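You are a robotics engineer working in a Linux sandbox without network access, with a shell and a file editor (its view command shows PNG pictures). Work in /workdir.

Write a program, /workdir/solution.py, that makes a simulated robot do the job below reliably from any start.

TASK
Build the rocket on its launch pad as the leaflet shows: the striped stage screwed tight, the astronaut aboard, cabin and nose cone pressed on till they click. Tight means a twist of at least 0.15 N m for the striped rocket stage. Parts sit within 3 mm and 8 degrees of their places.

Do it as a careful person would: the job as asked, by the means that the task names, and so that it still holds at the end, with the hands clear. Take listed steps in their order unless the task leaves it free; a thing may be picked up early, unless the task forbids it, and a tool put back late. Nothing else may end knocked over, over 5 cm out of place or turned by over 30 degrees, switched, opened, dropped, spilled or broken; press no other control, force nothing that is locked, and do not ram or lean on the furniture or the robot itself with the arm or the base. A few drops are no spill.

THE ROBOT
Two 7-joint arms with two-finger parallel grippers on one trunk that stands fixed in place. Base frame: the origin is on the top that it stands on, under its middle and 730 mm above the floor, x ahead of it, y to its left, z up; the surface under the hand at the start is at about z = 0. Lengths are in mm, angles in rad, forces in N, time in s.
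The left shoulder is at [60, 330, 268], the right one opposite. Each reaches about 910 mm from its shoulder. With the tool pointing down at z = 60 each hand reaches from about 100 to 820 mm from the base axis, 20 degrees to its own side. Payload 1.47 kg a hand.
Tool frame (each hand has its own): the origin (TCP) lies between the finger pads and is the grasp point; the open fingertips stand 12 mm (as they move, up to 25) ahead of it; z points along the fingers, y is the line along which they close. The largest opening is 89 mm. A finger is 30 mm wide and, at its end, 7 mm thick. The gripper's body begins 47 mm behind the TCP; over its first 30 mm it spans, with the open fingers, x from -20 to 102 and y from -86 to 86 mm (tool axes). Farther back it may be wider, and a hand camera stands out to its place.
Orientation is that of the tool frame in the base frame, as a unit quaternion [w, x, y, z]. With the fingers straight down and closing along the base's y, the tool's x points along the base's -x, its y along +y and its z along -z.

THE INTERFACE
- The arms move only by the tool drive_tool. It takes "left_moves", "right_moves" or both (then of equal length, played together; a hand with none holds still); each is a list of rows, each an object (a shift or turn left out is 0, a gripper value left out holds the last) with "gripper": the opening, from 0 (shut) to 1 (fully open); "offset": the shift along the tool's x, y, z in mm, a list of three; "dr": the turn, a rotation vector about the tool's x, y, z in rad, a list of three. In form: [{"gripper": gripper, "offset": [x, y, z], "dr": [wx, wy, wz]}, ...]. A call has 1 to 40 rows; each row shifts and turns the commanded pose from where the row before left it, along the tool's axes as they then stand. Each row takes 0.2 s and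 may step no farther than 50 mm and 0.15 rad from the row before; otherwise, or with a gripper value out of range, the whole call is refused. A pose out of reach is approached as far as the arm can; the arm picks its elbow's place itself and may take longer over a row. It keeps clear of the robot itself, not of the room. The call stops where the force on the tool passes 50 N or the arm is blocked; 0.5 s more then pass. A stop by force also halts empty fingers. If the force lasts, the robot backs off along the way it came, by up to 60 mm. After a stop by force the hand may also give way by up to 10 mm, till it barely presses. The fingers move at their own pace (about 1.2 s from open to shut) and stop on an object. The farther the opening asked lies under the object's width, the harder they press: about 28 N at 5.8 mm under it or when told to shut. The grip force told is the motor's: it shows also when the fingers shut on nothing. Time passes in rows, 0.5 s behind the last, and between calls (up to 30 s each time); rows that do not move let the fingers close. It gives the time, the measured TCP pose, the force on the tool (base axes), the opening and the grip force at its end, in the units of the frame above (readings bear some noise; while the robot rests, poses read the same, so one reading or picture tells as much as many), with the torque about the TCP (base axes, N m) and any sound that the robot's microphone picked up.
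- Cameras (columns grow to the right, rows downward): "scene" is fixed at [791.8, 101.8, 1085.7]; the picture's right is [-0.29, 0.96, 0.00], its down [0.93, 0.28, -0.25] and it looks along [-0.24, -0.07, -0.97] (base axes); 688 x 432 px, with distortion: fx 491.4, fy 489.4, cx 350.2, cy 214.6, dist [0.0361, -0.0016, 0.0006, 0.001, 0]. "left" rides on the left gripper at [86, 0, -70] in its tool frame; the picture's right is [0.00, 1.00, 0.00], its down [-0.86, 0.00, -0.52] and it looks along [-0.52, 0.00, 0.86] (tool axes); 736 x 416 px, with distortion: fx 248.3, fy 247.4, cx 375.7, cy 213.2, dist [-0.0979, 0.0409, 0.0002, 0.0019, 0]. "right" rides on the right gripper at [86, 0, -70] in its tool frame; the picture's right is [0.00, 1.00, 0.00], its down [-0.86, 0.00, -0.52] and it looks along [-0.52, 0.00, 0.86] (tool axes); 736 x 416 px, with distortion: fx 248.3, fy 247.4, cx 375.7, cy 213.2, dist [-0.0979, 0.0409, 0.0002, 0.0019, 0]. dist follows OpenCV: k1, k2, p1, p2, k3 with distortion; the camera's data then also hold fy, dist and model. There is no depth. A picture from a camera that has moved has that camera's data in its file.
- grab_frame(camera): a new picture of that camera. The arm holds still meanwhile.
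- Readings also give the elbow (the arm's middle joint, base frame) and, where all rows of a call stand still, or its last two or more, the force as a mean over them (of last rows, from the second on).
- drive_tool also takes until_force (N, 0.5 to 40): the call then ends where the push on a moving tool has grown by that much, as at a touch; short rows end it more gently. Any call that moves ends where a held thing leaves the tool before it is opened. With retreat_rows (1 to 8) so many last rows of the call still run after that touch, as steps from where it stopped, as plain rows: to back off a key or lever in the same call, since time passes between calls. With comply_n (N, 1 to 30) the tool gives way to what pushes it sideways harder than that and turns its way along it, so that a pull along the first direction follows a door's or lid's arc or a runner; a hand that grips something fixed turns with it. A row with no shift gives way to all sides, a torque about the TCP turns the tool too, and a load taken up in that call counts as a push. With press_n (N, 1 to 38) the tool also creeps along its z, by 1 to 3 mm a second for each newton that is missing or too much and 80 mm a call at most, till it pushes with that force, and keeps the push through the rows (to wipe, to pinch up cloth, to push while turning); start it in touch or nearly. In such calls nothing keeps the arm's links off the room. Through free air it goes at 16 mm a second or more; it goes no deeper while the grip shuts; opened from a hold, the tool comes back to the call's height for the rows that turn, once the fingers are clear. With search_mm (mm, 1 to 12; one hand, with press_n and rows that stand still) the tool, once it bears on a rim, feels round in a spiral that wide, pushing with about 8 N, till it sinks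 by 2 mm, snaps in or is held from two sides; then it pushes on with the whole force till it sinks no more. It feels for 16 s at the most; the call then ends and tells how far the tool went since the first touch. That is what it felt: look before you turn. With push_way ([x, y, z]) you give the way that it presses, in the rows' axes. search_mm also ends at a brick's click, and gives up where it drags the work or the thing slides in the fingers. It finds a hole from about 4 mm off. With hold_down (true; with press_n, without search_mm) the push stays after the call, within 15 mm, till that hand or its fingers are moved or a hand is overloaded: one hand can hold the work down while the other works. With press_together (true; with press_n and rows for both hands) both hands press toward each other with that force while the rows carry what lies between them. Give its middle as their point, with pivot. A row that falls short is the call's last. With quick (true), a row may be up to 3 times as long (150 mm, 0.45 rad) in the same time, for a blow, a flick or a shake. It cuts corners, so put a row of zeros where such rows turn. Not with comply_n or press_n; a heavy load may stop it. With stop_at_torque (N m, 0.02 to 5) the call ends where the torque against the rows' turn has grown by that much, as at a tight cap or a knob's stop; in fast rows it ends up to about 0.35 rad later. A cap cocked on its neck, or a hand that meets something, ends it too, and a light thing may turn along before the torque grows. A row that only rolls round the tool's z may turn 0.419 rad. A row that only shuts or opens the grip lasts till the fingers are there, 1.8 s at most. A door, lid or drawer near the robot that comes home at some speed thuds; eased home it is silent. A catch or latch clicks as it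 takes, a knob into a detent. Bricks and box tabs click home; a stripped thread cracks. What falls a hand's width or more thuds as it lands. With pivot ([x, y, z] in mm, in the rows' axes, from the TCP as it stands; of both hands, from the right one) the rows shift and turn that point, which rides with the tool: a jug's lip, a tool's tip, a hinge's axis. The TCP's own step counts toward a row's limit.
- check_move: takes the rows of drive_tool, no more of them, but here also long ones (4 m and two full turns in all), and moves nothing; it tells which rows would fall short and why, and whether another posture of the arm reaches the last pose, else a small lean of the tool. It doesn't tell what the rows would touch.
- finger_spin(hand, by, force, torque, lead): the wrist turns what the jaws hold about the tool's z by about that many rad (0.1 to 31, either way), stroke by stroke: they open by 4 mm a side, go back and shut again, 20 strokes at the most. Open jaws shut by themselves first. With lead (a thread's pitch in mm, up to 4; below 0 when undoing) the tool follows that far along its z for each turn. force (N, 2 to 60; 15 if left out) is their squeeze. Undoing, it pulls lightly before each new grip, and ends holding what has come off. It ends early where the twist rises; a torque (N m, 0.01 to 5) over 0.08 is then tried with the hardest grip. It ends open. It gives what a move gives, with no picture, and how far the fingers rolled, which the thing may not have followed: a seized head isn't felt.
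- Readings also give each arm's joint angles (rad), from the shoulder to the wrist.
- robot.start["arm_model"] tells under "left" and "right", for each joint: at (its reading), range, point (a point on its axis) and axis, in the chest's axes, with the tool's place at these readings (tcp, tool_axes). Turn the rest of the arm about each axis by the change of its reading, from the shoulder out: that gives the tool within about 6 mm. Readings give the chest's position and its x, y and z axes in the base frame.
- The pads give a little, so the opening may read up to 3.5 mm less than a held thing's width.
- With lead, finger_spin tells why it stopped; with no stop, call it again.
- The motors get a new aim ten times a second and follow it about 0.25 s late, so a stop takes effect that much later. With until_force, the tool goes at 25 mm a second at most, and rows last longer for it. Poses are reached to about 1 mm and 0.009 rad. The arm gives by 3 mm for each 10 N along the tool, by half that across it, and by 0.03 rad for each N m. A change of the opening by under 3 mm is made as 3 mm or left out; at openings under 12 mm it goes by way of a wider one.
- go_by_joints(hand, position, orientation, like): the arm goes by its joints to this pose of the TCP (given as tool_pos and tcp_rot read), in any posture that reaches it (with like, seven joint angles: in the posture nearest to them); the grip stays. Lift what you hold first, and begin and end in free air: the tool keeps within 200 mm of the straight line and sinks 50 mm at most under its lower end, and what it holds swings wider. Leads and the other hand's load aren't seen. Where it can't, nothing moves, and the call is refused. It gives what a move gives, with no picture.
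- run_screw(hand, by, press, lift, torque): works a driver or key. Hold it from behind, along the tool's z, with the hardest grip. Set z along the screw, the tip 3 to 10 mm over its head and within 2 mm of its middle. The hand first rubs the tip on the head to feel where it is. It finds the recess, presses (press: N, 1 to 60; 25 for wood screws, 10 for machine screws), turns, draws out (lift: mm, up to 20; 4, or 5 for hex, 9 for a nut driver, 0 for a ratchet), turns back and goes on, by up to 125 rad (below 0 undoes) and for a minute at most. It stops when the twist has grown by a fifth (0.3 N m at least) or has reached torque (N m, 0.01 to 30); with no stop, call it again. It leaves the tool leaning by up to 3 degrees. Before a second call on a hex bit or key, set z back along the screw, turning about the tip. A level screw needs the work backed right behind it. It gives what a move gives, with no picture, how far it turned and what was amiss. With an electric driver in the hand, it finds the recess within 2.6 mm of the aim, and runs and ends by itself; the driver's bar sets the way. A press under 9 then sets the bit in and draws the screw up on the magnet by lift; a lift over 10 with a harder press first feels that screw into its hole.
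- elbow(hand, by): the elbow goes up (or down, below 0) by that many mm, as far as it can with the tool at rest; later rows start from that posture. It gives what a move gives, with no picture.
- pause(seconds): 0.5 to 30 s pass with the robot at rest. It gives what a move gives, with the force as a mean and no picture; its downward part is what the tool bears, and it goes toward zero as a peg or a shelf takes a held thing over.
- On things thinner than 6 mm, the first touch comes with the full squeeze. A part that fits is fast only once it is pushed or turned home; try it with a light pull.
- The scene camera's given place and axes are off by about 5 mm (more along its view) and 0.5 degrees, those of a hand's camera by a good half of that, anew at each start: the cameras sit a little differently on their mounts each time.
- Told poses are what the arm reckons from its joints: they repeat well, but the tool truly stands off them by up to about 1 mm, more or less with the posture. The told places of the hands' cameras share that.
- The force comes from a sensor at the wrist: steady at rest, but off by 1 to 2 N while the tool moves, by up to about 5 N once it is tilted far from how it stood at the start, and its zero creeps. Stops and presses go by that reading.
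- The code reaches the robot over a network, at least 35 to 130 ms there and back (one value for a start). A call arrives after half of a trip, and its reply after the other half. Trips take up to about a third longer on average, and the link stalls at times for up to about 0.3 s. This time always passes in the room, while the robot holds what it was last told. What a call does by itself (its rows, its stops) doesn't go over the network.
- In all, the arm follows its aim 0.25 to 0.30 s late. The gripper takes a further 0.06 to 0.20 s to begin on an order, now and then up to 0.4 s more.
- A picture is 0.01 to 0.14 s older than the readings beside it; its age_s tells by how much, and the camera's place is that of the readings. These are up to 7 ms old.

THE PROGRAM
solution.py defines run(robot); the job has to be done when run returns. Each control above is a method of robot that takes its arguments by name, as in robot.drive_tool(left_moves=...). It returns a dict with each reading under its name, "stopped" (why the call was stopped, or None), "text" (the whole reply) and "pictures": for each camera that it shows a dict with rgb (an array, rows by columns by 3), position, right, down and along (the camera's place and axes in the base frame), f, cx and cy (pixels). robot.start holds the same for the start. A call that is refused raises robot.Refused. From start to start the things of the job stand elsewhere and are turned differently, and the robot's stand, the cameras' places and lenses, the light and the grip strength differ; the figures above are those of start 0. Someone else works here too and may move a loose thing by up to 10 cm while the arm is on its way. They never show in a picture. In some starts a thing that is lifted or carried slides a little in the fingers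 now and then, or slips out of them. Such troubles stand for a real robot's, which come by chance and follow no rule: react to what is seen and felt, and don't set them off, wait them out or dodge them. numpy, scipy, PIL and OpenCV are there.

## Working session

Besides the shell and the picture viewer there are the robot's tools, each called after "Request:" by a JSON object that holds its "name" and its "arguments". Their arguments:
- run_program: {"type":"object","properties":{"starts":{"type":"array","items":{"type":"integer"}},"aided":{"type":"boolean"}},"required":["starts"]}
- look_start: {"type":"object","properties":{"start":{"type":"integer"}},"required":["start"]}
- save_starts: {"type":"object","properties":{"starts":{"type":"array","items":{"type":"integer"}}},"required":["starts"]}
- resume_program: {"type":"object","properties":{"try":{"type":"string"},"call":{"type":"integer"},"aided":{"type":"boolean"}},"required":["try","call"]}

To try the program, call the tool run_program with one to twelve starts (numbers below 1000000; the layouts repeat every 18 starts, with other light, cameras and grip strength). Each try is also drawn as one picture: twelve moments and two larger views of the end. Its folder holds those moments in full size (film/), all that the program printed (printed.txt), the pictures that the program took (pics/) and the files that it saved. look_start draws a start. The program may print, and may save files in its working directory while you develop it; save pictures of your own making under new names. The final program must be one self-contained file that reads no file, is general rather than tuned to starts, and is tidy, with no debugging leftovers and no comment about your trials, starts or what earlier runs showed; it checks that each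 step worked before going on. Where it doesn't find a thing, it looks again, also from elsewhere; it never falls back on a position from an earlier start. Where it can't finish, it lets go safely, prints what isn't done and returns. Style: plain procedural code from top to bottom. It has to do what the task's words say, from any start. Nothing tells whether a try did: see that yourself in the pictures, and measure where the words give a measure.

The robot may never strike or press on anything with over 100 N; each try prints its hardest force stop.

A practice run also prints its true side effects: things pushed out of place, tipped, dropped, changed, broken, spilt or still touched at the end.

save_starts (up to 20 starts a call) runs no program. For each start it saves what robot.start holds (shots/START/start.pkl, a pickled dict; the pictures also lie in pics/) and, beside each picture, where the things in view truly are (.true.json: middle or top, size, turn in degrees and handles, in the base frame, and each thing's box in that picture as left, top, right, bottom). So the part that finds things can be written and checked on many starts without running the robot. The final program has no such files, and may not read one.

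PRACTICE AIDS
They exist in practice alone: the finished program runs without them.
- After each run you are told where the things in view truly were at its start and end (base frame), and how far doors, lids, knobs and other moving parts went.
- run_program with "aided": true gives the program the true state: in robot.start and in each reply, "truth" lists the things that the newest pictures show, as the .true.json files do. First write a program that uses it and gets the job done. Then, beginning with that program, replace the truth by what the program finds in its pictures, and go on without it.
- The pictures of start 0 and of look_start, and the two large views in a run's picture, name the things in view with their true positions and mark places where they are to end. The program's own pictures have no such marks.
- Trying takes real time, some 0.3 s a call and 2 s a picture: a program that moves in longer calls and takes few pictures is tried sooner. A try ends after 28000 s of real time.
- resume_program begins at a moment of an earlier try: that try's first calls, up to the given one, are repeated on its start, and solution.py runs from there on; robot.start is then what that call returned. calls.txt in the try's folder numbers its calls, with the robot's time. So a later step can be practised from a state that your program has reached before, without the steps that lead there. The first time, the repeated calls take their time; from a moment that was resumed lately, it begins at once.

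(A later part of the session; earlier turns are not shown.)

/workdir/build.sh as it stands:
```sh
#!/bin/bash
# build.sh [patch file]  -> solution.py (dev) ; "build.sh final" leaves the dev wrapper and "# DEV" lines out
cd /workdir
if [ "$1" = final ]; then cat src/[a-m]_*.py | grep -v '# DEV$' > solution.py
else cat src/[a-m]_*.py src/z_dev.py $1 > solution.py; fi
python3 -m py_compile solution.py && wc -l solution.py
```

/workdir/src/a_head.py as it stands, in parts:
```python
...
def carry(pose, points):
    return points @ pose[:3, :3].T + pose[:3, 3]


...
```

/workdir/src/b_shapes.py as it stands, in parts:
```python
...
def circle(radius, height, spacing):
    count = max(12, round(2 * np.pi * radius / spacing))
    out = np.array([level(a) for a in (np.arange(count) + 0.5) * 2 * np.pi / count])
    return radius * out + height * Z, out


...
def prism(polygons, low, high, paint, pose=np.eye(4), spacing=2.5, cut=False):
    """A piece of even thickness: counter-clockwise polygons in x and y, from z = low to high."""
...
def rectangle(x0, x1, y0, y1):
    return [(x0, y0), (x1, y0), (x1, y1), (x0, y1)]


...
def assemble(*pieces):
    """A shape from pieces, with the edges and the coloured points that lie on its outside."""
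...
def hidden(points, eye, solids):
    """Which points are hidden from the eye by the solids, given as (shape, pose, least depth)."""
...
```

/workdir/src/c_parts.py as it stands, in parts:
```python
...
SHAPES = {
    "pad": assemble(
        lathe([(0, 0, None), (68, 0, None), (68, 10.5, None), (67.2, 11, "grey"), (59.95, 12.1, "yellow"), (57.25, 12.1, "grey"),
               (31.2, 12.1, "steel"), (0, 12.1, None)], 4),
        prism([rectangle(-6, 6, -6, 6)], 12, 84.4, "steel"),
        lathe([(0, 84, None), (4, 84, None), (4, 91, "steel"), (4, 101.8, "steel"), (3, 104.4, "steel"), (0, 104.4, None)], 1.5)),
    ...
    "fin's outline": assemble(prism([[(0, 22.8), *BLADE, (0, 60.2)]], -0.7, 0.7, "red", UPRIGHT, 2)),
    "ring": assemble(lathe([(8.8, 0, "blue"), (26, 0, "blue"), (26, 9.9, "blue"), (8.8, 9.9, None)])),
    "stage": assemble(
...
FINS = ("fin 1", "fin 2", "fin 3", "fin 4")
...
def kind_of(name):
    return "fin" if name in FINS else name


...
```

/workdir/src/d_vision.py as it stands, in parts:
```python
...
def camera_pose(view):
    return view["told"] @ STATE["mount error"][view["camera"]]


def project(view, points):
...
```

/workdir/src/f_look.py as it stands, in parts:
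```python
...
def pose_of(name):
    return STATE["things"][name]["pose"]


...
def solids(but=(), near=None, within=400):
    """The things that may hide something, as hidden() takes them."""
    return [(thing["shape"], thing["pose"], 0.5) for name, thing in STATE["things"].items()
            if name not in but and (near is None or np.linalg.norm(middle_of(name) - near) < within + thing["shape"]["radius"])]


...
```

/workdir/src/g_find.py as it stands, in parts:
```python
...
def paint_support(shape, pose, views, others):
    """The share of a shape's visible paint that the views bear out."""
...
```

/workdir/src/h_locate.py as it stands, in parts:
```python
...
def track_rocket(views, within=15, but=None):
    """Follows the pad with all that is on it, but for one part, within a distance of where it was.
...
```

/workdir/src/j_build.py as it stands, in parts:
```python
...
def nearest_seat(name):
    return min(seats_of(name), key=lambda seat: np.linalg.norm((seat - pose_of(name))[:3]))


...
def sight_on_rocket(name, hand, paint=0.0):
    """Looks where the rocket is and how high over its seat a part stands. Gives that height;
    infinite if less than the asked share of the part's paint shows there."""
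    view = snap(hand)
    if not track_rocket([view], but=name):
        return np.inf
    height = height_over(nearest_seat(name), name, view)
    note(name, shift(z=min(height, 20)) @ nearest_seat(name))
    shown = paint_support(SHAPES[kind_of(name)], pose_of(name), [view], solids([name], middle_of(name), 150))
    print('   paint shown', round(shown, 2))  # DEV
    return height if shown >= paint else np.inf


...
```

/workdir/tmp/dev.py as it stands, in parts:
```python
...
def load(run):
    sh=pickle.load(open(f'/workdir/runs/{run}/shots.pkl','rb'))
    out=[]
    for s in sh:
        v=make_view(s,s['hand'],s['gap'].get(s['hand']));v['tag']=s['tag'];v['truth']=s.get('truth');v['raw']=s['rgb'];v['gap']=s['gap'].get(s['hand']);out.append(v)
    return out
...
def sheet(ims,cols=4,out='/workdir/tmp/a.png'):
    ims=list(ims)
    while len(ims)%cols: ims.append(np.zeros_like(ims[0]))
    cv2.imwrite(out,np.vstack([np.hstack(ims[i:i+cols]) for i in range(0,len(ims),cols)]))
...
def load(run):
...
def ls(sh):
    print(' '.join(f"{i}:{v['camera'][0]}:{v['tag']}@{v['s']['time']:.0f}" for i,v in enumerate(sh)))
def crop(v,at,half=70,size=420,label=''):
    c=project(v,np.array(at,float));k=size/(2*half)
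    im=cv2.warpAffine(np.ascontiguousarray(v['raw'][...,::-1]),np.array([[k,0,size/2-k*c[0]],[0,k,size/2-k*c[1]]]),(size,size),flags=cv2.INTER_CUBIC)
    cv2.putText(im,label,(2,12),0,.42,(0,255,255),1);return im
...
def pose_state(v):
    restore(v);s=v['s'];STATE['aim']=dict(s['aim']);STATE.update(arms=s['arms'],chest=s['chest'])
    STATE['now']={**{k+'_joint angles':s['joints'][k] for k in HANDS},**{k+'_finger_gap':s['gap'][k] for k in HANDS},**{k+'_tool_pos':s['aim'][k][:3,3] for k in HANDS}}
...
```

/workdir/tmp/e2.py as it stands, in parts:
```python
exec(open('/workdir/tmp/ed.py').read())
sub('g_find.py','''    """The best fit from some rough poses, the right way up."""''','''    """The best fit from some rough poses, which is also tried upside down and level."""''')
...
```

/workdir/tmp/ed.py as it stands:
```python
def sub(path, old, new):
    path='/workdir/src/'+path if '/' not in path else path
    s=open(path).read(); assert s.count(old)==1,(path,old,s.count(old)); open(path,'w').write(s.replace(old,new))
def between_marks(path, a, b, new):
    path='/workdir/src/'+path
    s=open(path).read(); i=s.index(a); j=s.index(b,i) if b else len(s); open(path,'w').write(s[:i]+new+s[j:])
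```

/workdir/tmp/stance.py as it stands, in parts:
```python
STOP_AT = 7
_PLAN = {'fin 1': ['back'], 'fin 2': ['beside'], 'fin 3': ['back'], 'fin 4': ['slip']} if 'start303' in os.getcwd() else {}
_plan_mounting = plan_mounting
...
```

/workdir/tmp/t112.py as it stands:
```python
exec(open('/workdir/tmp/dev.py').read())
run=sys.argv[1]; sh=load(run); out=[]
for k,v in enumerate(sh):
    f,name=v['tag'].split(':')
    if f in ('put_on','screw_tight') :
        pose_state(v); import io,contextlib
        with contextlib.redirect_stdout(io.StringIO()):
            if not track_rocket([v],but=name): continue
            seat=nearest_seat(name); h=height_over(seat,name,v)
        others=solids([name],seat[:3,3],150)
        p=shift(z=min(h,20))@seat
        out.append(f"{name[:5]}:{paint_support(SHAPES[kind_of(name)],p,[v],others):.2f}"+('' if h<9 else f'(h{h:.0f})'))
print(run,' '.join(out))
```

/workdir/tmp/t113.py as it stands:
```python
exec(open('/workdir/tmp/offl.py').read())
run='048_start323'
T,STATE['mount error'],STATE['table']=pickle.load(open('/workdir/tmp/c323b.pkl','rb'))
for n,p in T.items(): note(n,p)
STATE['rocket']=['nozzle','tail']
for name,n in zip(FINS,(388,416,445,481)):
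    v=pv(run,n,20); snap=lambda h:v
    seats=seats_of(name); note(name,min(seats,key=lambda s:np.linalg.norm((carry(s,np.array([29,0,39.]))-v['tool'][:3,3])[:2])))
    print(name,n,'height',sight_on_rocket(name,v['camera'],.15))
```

```bash
cd /workdir; grep -v -E "in hand|pixels|pad moved|guide" runs/049_start303/log.txt | cut -c1-190 | head -150
cat > tmp/t114.py <<'E'
exec(open('/workdir/tmp/dev.py').read())
sh=load('049_start303'); ls(sh)
sheet([crop(v,(437,56,55),75,400,f"{i} {v['tag']}") for i,v in enumerate(sh) if v['tag'].startswith(('put_on','bring'))])
E
OMP_NUM_THREADS=1 python3 tmp/t114.py
```

```text
resumed /workdir/ckpt/208.3_400_438.pkl 0.6000000000000227
   search fin 1 2 130 0.49 at [553.7 330.5  43.2] tilt 2 | truth off [-0.3  0.5  0.2] tilt 2 dyaw -0.0
   seat check [220.5  148.64  -6.08] deg [-0.72  1.92 54.1 ]
   planned left 4.313465125875737
   last look, share 0.66 [-0.27 -0.88  0.59] deg [-0.56  0.19  0.53]
   gripped fin 1 4.0 25.7
TRUTH moved nose cone [465. 545.  23.] [461. 547.  22.] at 235.1 step fin 1
TRUTH slid fin 1 [0.8 0.1 6.4] dtilt -3.0
   set down lean 90.0 tool 56.0 [ 402.09 -265.24   59.96]
put_on fin 1: staged: on its back
   search ring 3 100 0.68 at [ 468.6 -370.    12.9] tilt 21 | truth off [ 0.6  0.  -1.1] tilt 20 dyaw 0.0
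   search fin 1 3 260 0.50 at [ 401.7 -269.7   32.6] tilt 91 | truth off [ 0.7  0.3 -2.4] tilt 90 dyaw -106.5
   search fin 1 2 130 0.49 at [ 401.2 -270.1   34. ] tilt 90 | truth off [ 0.2 -0.1 -1. ] tilt 90 dyaw -90.8
   seat check [ 266.09 -222.46   -7.32] deg [-25.12 -87.46 -25.87]
   planned right 5.105550357535721
   last look, share 0.56 [ 1.04  0.42 -0.35] deg [-0.04 -0.19  0.12]
   gripped fin 1 4.0 25.9
   set down lean 33.0 tool 13.0 [ 482.86 -172.23   56.1 ]
   search fin 1 2 130 0.57 at [ 483.  -171.3   31.5] tilt 32 | truth off [ 0.  -0.3  0.5] tilt 33 dyaw -0.6
   seat check [199.3  -82.   -25.32] deg [ -8.99 -30.88 -32.48]
   planned right 2.860411170938156
   last look, share 0.58 [0.28 0.01 0.09] deg [-0.07 -0.29  0.11]
   gripped fin 1 4.0 25.9
   track [0.61 0.61 0.59] [0.1  0.35 0.24] yaw 0.3
   left -0.2 [-0.    0.04] [-0.2  -0.2   1.1   0.02 -0.02  0.01]
   track [0.6  0.6  0.58] [-0.01 -0.61 -0.28] yaw -0.2
   over seat [0.58 0.57] [-0.1   0.87]
   paint shown 0.89
   seat check [ 0.  -0.  -0.1] deg [-0. -0. -0.]
== 4 put_on fin 2 time 330.1 call 82 real 155 shots 19
   search fin 2 2 130 0.49 at [503.8 333.1  43.1] tilt 1 | truth off [-0.2  1.1  0.1] tilt 2 dyaw 0.2
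   seat check [180.54 178.15  -6.35] deg [-0.53  1.51 54.23]
   planned left 1.2417335573377308
   last look, share 0.66 [-0.43 -0.17  0.57] deg [-0.13  0.18  0.16]
   gripped fin 2 4.0 25.7
   track [0.62 0.62 0.6 ] [-0.26  1.2   0.04] yaw 0.1
STAGED beside the slot
   left -1.5 [ 0.26 -0.68] [-0.5  -0.2   0.4   0.02 -0.07  0.  ]
   track [0.62 0.62 0.61] [-0.22 -0.18  0.  ] yaw 0.3
   over seat [0.58 0.58] [0.74 0.85]
   paint shown 0.7
   seat check [ 0.   -0.    0.74] deg [0. 0. 0.]
== 5 put_on fin 3 time 375.1 call 109 real 211 shots 25
   search fin 3 2 130 0.50 at [453.7 335.5  42.9] tilt 2 | truth off [-0.3  0.5 -0.1] tilt 2 dyaw 0.3
   seat check [ 191.48 -154.65   -6.31] deg [  0.85   1.49 -36.15]
   planned left 1.5450804288468865
   last look, share 0.63 [-0.27 -0.77  0.32] deg [-0.58  0.13  0.43]
   gripped fin 3 4.0 25.9
   . 395.8 drive_tool left  [454.7, 351.9, 104.6] F [-0.7, 0.0, -0.4] gap 0.0 stopped in row 3 (left hand): the held thing left the tool; the commanded pose is now the measured one
put_on fin 3: the fin 3 slipped out of the left hand
   search nose 3 100 0.65 at [460.6 548.9  19.2] tilt 102 | truth off [-0.4  1.9 -2.8] tilt 102 dyaw -0.0
   search fin 3 3 260 0.38 at [454.3 334.5  43. ] tilt 1 | truth off [ 0.3  0.5 -0. ] tilt 2 dyaw -0.2
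   search fin 3 2 130 0.49 at [453.9 334.7  43. ] tilt 2 | truth off [-0.1  0.7 -0. ] tilt 2 dyaw -0.2
   seat check [ 190.6  -154.66   -6.31] deg [  0.69   1.39 -35.64]
   planned left 2.591226792780427
   last look, share 0.53 [-0.09  0.07  0.15] deg [ 0.1   0.18 -0.28]
   gripped fin 3 4.0 25.7
   . 430.8 drive_tool left  [454.5, 351.1, 105.0] F [-0.8, 0.0, -0.9] gap 0.0 stopped in row 3 (left hand): the held thing left the tool; the commanded pose is now the measured one
put_on fin 3: the fin 3 slipped out of the left hand
   search nose 3 100 0.65 at [460.7 549.1  19.3] tilt 101 | truth off [-0.3  2.1 -2.7] tilt 102 dyaw 0.0
   search fin 3 3 260 0.37 at [454.5 333.6  44.6] tilt 1 | truth off [ 0.5 -1.4  1.6] tilt 2 dyaw 2.0
   search fin 3 2 130 0.52 at [454.5 333.1  43.5] tilt 2 | truth off [ 0.5 -1.9  0.5] tilt 2 dyaw 0.0
   seat check [ 188.9 -154.    -5.7] deg [  0.77   1.71 -36.26]
   planned right inf
   planned left 11.177001173075316
   last look, share 0.49 [-0.34  1.38  0.44] deg [ 0.83  0.13 -1.16]
   gripped fin 3 4.0 26.0
   set down lean 90.0 tool 56.0 [ 401.55 -265.67   59.5 ]
put_on fin 3: staged: on its back
   search ring 3 100 0.66 at [ 468.5 -369.8   13.3] tilt 20 | truth off [ 0.5  0.2 -0.7] tilt 20 dyaw 0.0
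   search fin 3 3 260 0.48 at [ 401.6 -265.8   32.6] tilt 91 | truth off [-0.4  1.2 -2.4] tilt 90 dyaw -95.4
   search fin 3 2 130 0.51 at [ 401.6 -266.3   34.8] tilt 90 | truth off [-0.4  0.7 -0.2] tilt 90 dyaw -74.7
   seat check [ 261.77 -222.73   -7.24] deg [-25.57 -87.19 -26.02]
   planned right 5.7387922105482065
   last look, share 0.56 [ 1.22  0.81 -0.14] deg [ 0.09  0.04 -0.01]
   gripped fin 3 4.0 25.3
   set down lean 33.0 tool 10.0 [ 483.54 -181.2    55.92]
   search fin 3 2 130 0.58 at [ 483.8 -179.9   33. ] tilt 32 | truth off [0.8 0.1 2. ] tilt 33 dyaw -0.4
   seat check [206.74 -90.73 -24.09] deg [  3.09 -31.97  10.93]
   planned right 3.5802322608695993
   last look, share 0.60 [ 0.18 -0.31 -0.76] deg [ 0.27 -0.83  0.48]
   gripped fin 3 4.0 26.0
   track [0.54 0.54 0.53] [ 1.35 -1.25  0.18] yaw -0.4
   left 39.7 [0.64 0.15] [ 0.2   0.1   0.7   0.01  0.02 -0.03]
   left 39.7 [ 0.24 -0.05] [-0.1  -0.1   0.8  -0.01  0.03 -0.02]
   left -0.4 [0.04 0.05] [ 0.3  -0.2   0.6  -0.    0.07 -0.02]
   track [0.55 0.54 0.53] [-0.51 -0.07 -0.37] yaw -0.2
   over seat [0.53 0.55] [-0.14  0.9 ]
   paint shown 0.45
   seat check [ 0.    0.   -0.14] deg [0. 0. 0.]
== 6 put_on fin 4 time 573.3 call 236 real 467 shots 56
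   search fin 4 2 130 0.50 at [403.7 337.7  43.2] tilt 2 | truth off [-0.3  0.7  0.2] tilt 2 dyaw 0.2
   seat check [ 223.52 -111.54   -5.6 ] deg [  0.44   1.68 -35.56]
   planned left 3.836724219398925
   last look, share 0.50 [-0.03  0.05  0.09] deg [0.11 0.08 0.01]
   gripped fin 4 4.0 25.7
put_on fin 4: the fin 4 slipped out of the left hand
   search astronaut 3 100 0.43 at [639.  118.7  23.9] tilt 1 | truth off [1.  0.7 0.9] tilt 0 dyaw -0.0
   search fin 4 3 260 0.54 at [419.8 162.2  20.2] tilt 92 | truth off [-0.2  0.2 -2.8] tilt 90 dyaw -172.7
   search fin 4 2 130 0.56 at [420.  162.2  23. ] tilt 91 | truth off [ 0.   0.2 -0. ] tilt 90 dyaw -165.5
   seat check [110.08 -62.79 -18.38] deg [-30.35 -87.39 -30.26]
   planned left 9.019980687619604
   last look, share 0.59 [ 0.28 -0.56  0.07] deg [-0.19  0.17  0.47]
   gripped fin 4 4.0 25.5
   set down lean 33.0 tool 36.0 [426.58 442.39  56.  ]
   search fin 4 2 130 0.59 at [426.7 442.   31.9] tilt 32 | truth off [-0.3  0.   0.9] tilt 33 dyaw -0.0
   seat check [ 315.01 -201.67  -24.86] deg [  3.21 -32.16  11.92]
   planned left 3.235124104659365
   last look, share 0.51 [ 0.67 -0.67  0.33] deg [-0.19 -0.34  0.27]
   gripped fin 4 4.0 25.8
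   track [0.43 0.49 0.5 ] [-0.41  1.85  0.89] yaw 0.6
   left -0.8 [0.04 0.04] [-0.2  -0.2   1.    0.01 -0.02  0.01]
   track [0.53 0.52 0.51] [-0.07 -0.35 -0.1 ] yaw -0.4
   over seat [0.52 0.52] [0.18 0.18]
   paint shown 0.56
   seat check [-0.    0.    0.18] deg [-0.  0.  0.]
== 7 put_on ring time 689.9 call 311 real 625 shots 74
dev stop
Not done: put_on ring, put_on stage, screw_tight stage, put_on cabin, press_home cabin, put_on astronaut, put_on nose, press_home nose
real 626 cpu 56 MB 273 pictures 74 sim 689.9
0:l:locate:fin 1@216 1:l:locate:fin 1@220 2:l:pick_up:fin 1@229 3:l:look_in_hand:fin 1@235 4:l:look_in_hand:fin 1@244 5:r:look_about:fin 1@261 6:r:look_about:fin 1@263 7:s:look_about:fin 1@263 8:r:locate:fin 1@267 9:r:locate:fin 1@270 10:r:pick_up:fin 1@277 11:r:look_in_hand:fin 1@282 12:r:look_in_hand:fin 1@287 13:r:locate:fin 1@298 14:r:locate:fin 1@301 15:r:pick_up:fin 1@307 16:r:look_in_hand:fin 1@313 17:r:look_in_hand:fin 1@318 18:r:put_on:fin 1@329 19:l:locate:fin 2@338 20:l:locate:fin 2@342 21:l:pick_up:fin 2@352 22:l:look_in_hand:fin 2@358 23:l:look_in_hand:fin 2@363 24:l:put_on:fin 2@374 25:l:locate:fin 3@380 26:l:locate:fin 3@383 27:l:pick_up:fin 3@390 28:l:look_about:fin 3@403 29:l:look_about:fin 3@406 30:s:look_about:fin 3@406 31:l:locate:fin 3@414 32:l:locate:fin 3@417 33:l:pick_up:fin 3@424 34:l:look_about:fin 3@441 35:l:look_about:fin 3@444 36:s:look_about:fin 3@444 37:r:locate:fin 3@453 38:r:locate:fin 3@456 39:l:pick_up:fin 3@464 40:l:look_in_hand:fin 3@470 41:l:look_in_hand:fin 3@478 42:r:look_about:fin 3@495 43:r:look_about:fin 3@498 44:s:look_about:fin 3@498 45:r:locate:fin 3@502 46:r:locate:fin 3@504 47:r:pick_up:fin 3@513 48:r:look_in_hand:fin 3@519 49:r:look_in_hand:fin 3@524 50:r:locate:fin 3@536 51:r:locate:fin 3@539 52:r:pick_up:fin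 3@546 53:r:look_in_hand:fin 3@552 54:r:look_in_hand:fin 3@556 55:r:put_on:fin 3@572 56:l:locate:fin 4@581 57:l:locate:fin 4@584 58:l:pick_up:fin 4@590 59:l:look_in_hand:fin 4@596 60:l:look_about:fin 4@612 61:l:look_about:fin 4@615 62:s:look_about:fin 4@615 63:l:locate:fin 4@621 64:l:locate:fin 4@624 65:l:pick_up:fin 4@637 66:l:look_in_hand:fin 4@643 67:l:look_in_hand:fin 4@648 68:l:locate:fin 4@659 69:l:locate:fin 4@662 70:l:pick_up:fin 4@667 71:l:look_in_hand:fin 4@673 72:l:look_in_hand:fin 4@677 73:l:put_on:fin 4@688
```

View /workdir/tmp/a.png

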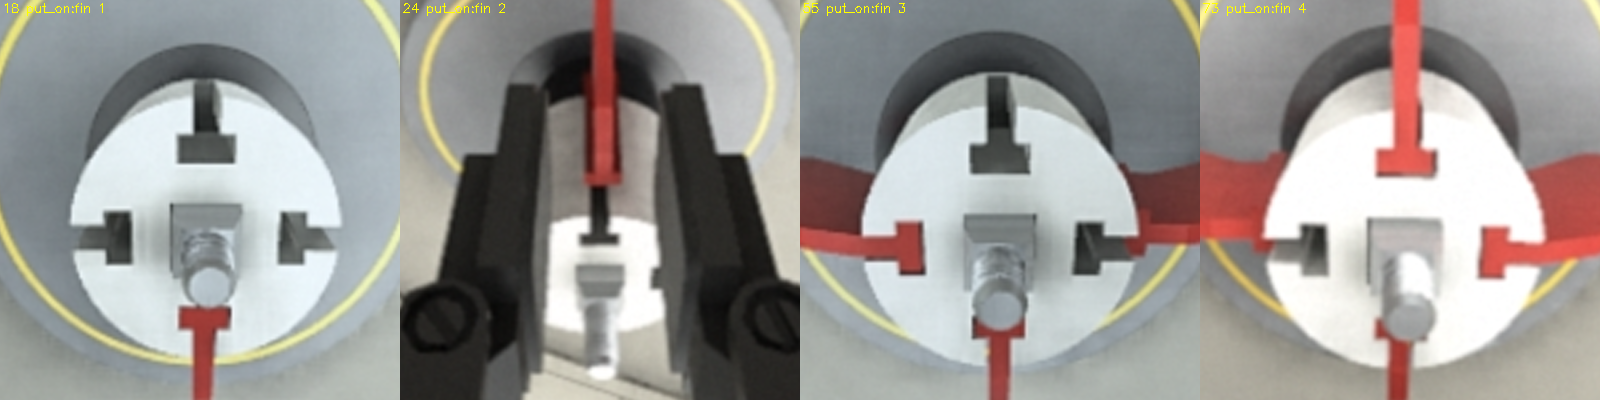

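```bash
cd /workdir; python3 - <<'E'
exec(open('tmp/ed.py').read())
sub('c_parts.py','''    "ring": assemble(''','''    "fin's top": assemble(prism([rectangle(0, 9.5, -2.05, 2.05)], 59.2, 60.2, "red", spacing=0.5)),
    "ring": assemble(''')
sub('j_build.py','''    """Looks where the rocket is and how high over its seat a part stands. Gives that height;
    infinite if less than the asked share of the part's paint shows there."""
''','''    """Looks where the rocket is and how high over its seat a part stands. Gives that height; infinite if less
    than the asked share of the part's paint shows there. Of a fin that is the paint on its top, within the slot."""
''')
sub('j_build.py','''    shown = paint_support(SHAPES[kind_of(name)], pose_of(name)''','''    shown = paint_support(SHAPES["fin's top" if name in FINS else name], pose_of(name)''')
E
OMP_NUM_THREADS=1 python3 tmp/t113.py | grep -E "paint|fin"
sed -i "s/if f in ('put_on','screw_tight') :/if f=='put_on' and name in FINS:/; s/SHAPES\[kind_of(name)\],p/SHAPES[\"fin's top\"],p/" tmp/t112.py
ls -d runs/0{49,46,45,40,43,25,32,29,28,24}_start* | sed 's/runs.//' | xargs -P2 -n1 env OMP_NUM_THREADS=1 python3 tmp/t112.py 2>&1 | cut -c1-200
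```

```text
   paint shown 0.0
fin 1 388 height inf
   paint shown 0.6
fin 2 416 height 0.6171936956012942
   paint shown 0.69
fin 3 445 height -0.23983296611801563
   paint shown 0.77
fin 4 481 height 0.05358660206386645
024_start26 fin 1:0.76 fin 2:0.63 fin 3:0.64 fin 4:0.84
024_start27 fin 1:0.69 fin 2:0.69 fin 3:0.56 fin 4:0.53
024_start28 fin 1:0.64 fin 2:0.53 fin 3:0.78 fin 4:0.89
024_start29 fin 1:0.54 fin 2:0.64 fin 3:0.52 fin 4:0.56
025_start31 fin 1:0.69 fin 2:0.66 fin 3:0.69 fin 4:0.87
025_start30 fin 1:0.75 fin 2:0.86 fin 3:0.69 fin 4:0.89
025_start32 fin 1:0.70 fin 2:0.72 fin 3:0.69 fin 4:0.70
025_start33 fin 1:0.68 fin 2:0.64 fin 3:0.52 fin 4:0.54
025_start34 fin 1:0.65 fin 2:0.62 fin 3:0.69 fin 4:0.63
025_start35 fin 1:0.61 fin 2:0.52 fin 3:0.83 fin 4:0.64
025_start37 fin 1:0.74 fin 2:0.73 fin 3:0.83 fin 4:0.74
025_start65 fin 1:0.57 fin 2:0.69 fin 3:0.69 fin 4:0.79
028_start30 fin 1:0.68 fin 2:0.74 fin 3:0.62
029_start36 fin 1:0.74 fin 2:0.87 fin 3:0.69 fin 4:0.83
029_start38 fin 1:0.80 fin 2:0.53 fin 3:0.69 fin 4:0.52
029_start39 fin 1:0.68 fin 2:0.69 fin 3:0.84 fin 4:0.69
029_start40 fin 1:0.69 fin 2:0.70 fin 3:0.69 fin 4:0.89
029_start41 fin 1:0.65 fin 2:0.63 fin 3:0.63 fin 4:0.44
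032_start38 fin 1:0.74
032_start36 fin 1:0.73 fin 2:0.91 fin 3:0.70 fin 4:0.74
032_start40 fin 1:0.69 fin 2:0.68 fin 3:0.69 fin 4:0.89
032_start41 fin 1:0.53 fin 2:0.62 fin 3:0.64 fin 4:0.62
032_start43 fin 1:0.69 fin 2:0.74 fin 3:0.73 fin 4:0.67
032_start46 fin 1:0.84 fin 2:0.75 fin 3:0.62 fin 4:0.65
040_start103 fin 1:0.74 fin 2:0.70 fin 3:0.69 fin 4:0.79
040_start104 fin 1:0.83 fin 2:0.63 fin 3:0.84 fin 4:0.84
040_start209 fin 1:0.75 fin 2:0.77 fin 3:0.72 fin 4:0.74
040_start210 fin 1:0.46 fin 2:0.63 fin 3:0.51 fin 4:0.63
040_start250 fin 1:0.74 fin 2:0.71 fin 3:0.76 fin 4:0.76
040_start33 fin 1:0.69 fin 2:0.69 fin 3:0.56 fin 4:0.69
043_start303 fin 1:0.63 fin 2:0.56 fin 3:0.52 fin 4:0.63
043_start307 fin 1:0.54 fin 2:0.52 fin 3:0.62 fin 4:0.76
045_start303 fin 1:0.63 fin 2:0.90 fin 3:0.00 fin 4:0.91
046_start303 fin 1:0.76 fin 2:0.64 fin 3:0.00 fin 4:0.91
049_start303 fin 1:0.76 fin 2:0.00 fin 3:0.59 fin 4:0.63
```

```bash
cd /workdir; cat > tmp/t115.py <<'E'
exec(open('/workdir/tmp/dev.py').read())
sh=load('046_start303'); ims=[]
for i,v in enumerate(sh):
    if v['tag'].startswith('put_on'):
        name=v['tag'].split(':')[1]; pose_state(v); track_rocket([v],but=name); seat=nearest_seat(name)
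        im=crop(v,(437,56,80),45,400,f"{i} {v['tag']}"); c=project(v,np.array([437,56,80.])); P=carry(seat,SHAPES["fin's top"]['spots'])
        H=hidden(P,camera_pose(v)[:3,3],v['blockers']+solids([name],seat[:3,3],150))
        for p,h in zip((project(v,P)-c)*400/90+200,H): cv2.circle(im,(int(p[0]),int(p[1])),1,(255,0,255) if h else (0,255,0),-1)
        ims.append(im)
sheet(ims)
E
OMP_NUM_THREADS=1 python3 tmp/t115.py
```

```text
   track [0.57 0.56 0.55] [-0.11  0.    0.08] yaw -0.4
   track [0.57 0.57 0.56] [-0.17  0.2  -0.13] yaw -0.7
   track [0.59 0.58 0.57] [-0.37 -0.08 -0.28] yaw 0.5
   track [0.59 0.58 0.56] [-0.34 -0.11 -0.14] yaw 0.2
```

View /workdir/tmp/a.png

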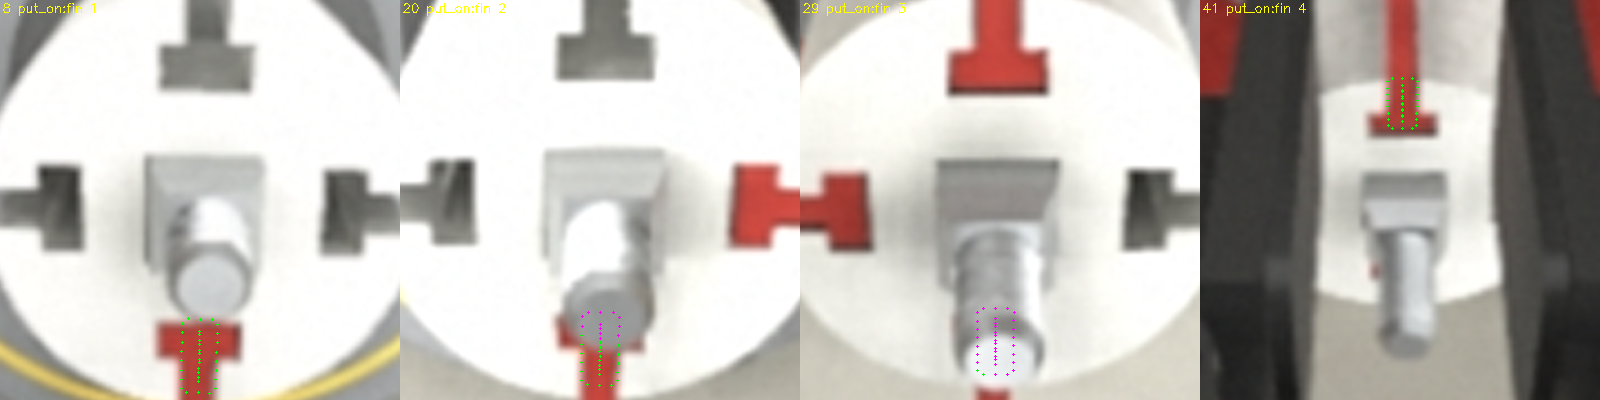

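```bash
cd /workdir; python3 - <<'E'
s=open('tmp/stance.py').read()
s=s.replace("{'fin 1': ['back'], 'fin 2': ['beside'], 'fin 3': ['back'], 'fin 4': ['slip']}","{'fin 2': ['beside'], 'fin 4': ['beside']}")
s+='''_sight = sight_on_rocket
_HIDE = {'fin 1', 'fin 3', 'fin 4'} if _PLAN else set()
def sight_on_rocket(name, hand, paint=0.0):
    h = _sight(name, hand, paint)
    if name in _HIDE and h < 10: _HIDE.discard(name); print('STAGED hidden', name); return np.inf
    return h
'''
open('tmp/stance2.py','w').write(s)
E
bash build.sh tmp/stance2.py
```

```text
2338 solution.py
```

Request:
{"name": "resume_program", "arguments": {"try": "043_start303", "call": 99, "aided": true}}

```text
start 303: the program ran to its end; ended at 594 s after 253 calls; force stops 0; side effects: none; picture: runs/050_start303/film.png
truly, at the start (base frame, mm): launch pad middle [436.0, 56.0, 52.0], turned -148.0 degrees; rocket nozzle middle [356.0, -307.0, 24.0], turned -95.0 degrees; slotted tail section middle [434.0, -221.0, 34.0], turned 48.0 degrees; locking ring middle [468.0, -370.0, 14.0], turned 161.0 degrees; rocket fin middle [554.0, 330.0, 43.0], turned 87.0 degrees; rocket fin middle [504.0, 332.0, 43.0], turned 87.0 degrees; rocket fin middle [454.0, 335.0, 43.0], turned 87.0 degrees; rocket fin middle [404.0, 337.0, 43.0], turned 87.0 degrees; astronaut figure middle [638.0, 118.0, 23.0], turned -33.0 degrees; striped rocket stage middle [576.0, -56.0, 24.0], turned -18.0 degrees; rocket cabin middle [605.0, 522.0, 28.0], turned -101.0 degrees; nose cone middle [465.0, 545.0, 23.0], turned 0.0 degrees; hull board middle [480.0, -240.0, 6.0], turned 89.0 degrees; toy rocket leaflet middle [190.0, 42.0, 133.0], turned 89.0 degrees; fin board middle [492.0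, 394.0, 17.0], turned 87.0 degrees
truly, at the end (base frame, mm): launch pad middle [442.0, 59.0, 52.0], turned -148.0 degrees; rocket nozzle middle [442.0, 59.0, 24.0], turned -54.0 degrees; slotted tail section middle [442.0, 59.0, 58.0], turned 32.0 degrees; locking ring middle [468.0, -370.0, 14.0], turned 161.0 degrees; rocket fin middle [423.0, 89.0, 49.0], turned 122.0 degrees; rocket fin middle [462.0, 29.0, 49.0], turned -58.0 degrees; rocket fin middle [412.0, 40.0, 49.0], turned -148.0 degrees; rocket fin middle [473.0, 79.0, 49.0], turned 32.0 degrees; astronaut figure middle [638.0, 118.0, 23.0], turned -33.0 degrees; striped rocket stage middle [576.0, -56.0, 24.0], turned -18.0 degrees; rocket cabin middle [605.0, 522.0, 28.0], turned -102.0 degrees; nose cone middle [461.0, 547.0, 22.0], turned -2.0 degrees; toy rocket leaflet middle [190.0, 42.0, 133.0], turned 89.0 degrees; fin board middle [492.0, 394.0, 17.0], turned 87.0 degrees; hull board middle [480.0, -240.0, 6.0], turned 89.0 degrees; green test lead middle [381.0, 640.0, 3.0]
resumed /workdir/ckpt/208.3_400_438.pkl 0.6000000000000227
TRUTH moved nose cone [465. 545.  23.] [461. 547.  22.] at 231.7 step fin 1
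STAGED hidden fin 1
put_on fin 1: the fin 1 is not seen in its place
TRUTH slid fin 2 [-1.8 -0.  27.2] dtilt 0.6
TRUTH slid fin 2 [-1.3  0.7 26.8] dtilt 2.0
STAGED beside the slot
TRUTH moved launch pad [436.  56.  52.] [445.  61.  55.] at 311.0 step fin 2
TRUTH moved rocket nozzle [437.  55.  24.] [444.  60.  27.] at 311.0 step fin 2
TRUTH moved slotted tail section [436.  55.  58.] [446.  62.  71.] at 311.0 step fin 2
TRUTH slid fin 2 [-4.6 -0.2 27.3] dtilt 6.0
not reached left [472.  79. 125.] [ 0.55  0.17  0.    2.14 -0.    0.83  1.12]
not reached left [460.  20. 125.] [ 0.66  0.24  0.    2.05 -0.01  0.85 -0.34]
not reached left [401.  33. 125.] [ 0.72  0.08  0.    2.27  0.    0.79 -1.86]
put_on fin 2: the left hand can't bring the fin 2 to the rocket
TRUTH moved launch pad [445.  61.  55.] [442.  59.  52.] at 335.9 step fin 2
TRUTH moved slotted tail section [446.  62.  71.] [442.  60.  58.] at 335.9 step fin 2
TRUTH slid fin 2 [-3.1 -0.9 26.7] dtilt -7.4
TRUTH slid fin 2 [ 0.2 -0.1  2.4] dtilt -5.5
TRUTH slid fin 2 [1.  0.4 2.4] dtilt 5.0
TRUTH slid fin 2 [ 1.6 -0.   3.1] dtilt 5.0
TRUTH slid fin 2 [1.5 0.5 2.2] dtilt 5.0
STAGED hidden fin 3
put_on fin 3: the fin 3 is not seen in its place
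STAGED beside the slot
put_on fin 4: the fin 4 is not seen in its place
STAGED hidden fin 4
put_on fin 4: the fin 4 is not seen in its place
dev stop
Not done: put_on ring, put_on stage, screw_tight stage, put_on cabin, press_home cabin, put_on astronaut, put_on nose, press_home nose
real 508 cpu 37 MB 233 pictures 48 sim 594.2
```

```bash
cd /workdir && cat build.sh && ls src old tmp | head -100 && wc -l src/*
```

```text
#!/bin/bash
# build.sh [patch file]  -> solution.py (dev) ; "build.sh final" leaves the dev wrapper and "# DEV" lines out
cd /workdir
if [ "$1" = final ]; then cat src/[a-m]_*.py | grep -v '# DEV$' > solution.py
else cat src/[a-m]_*.py src/z_dev.py $1 > solution.py; fi
python3 -m py_compile solution.py && wc -l solution.py
old:
final_033.py
final_041.py
final_047.py
sol_022.py
sol_024.py
sol_025.py
sol_029.py
sol_032.py
src_0100
src_0345
src_0830
src_1840
src_2200
src_2400
src_a
src_b
x

src:
a_head.py
b_shapes.py
c_parts.py
d_vision.py
e_arms.py
f_look.py
g_find.py
h_locate.py
i_grasp.py
j_build.py
m_main.py
z_dev.py

tmp:
a.png
all15.sh
all27.sh
alt
astro.py
b.png
b1.png
b2.png
b3.png
base87.txt
both.sh
c323.pkl
c323b.pkl
c_parts.bak
cache_18.pkl
cache_19.pkl
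cache_20.pkl
cache_21.pkl
cache_22.pkl
cache_23.pkl
cache_24.pkl
cache_25.pkl
cache_26.pkl
cache_27.pkl
cache_28.pkl
cache_29.pkl
cache_30.pkl
cache_31.pkl
cache_32.pkl
cache_33.pkl
cache_34.pkl
cache_35.pkl
cal0.pkl
cal_018_start19.pkl
cal_018_start21.pkl
collect.py
core0.py
dev.py
drop.py
e1.py
e2.py
ed.py
f.sh
free.npy
g_find.bak
kin.py
lag.py
lay.py
layouts.pkl
lint.py
m0.png
m1.png
m2.png
mksurvey.py
mont.py
new87.txt
nose.py
o1.txt
o2.txt
offl.py
p1.py
seq.py
skew.py
stance.py
stance2.py
stand.py
    85 src/a_head.py
   169 src/b_shapes.py
    95 src/c_parts.py
   127 src/d_vision.py
   333 src/e_arms.py
   117 src/f_look.py
   378 src/g_find.py
   199 src/h_locate.py
   313 src/i_grasp.py
   313 src/j_build.py
    54 src/m_main.py
   119 src/z_dev.py
  2302 total
```

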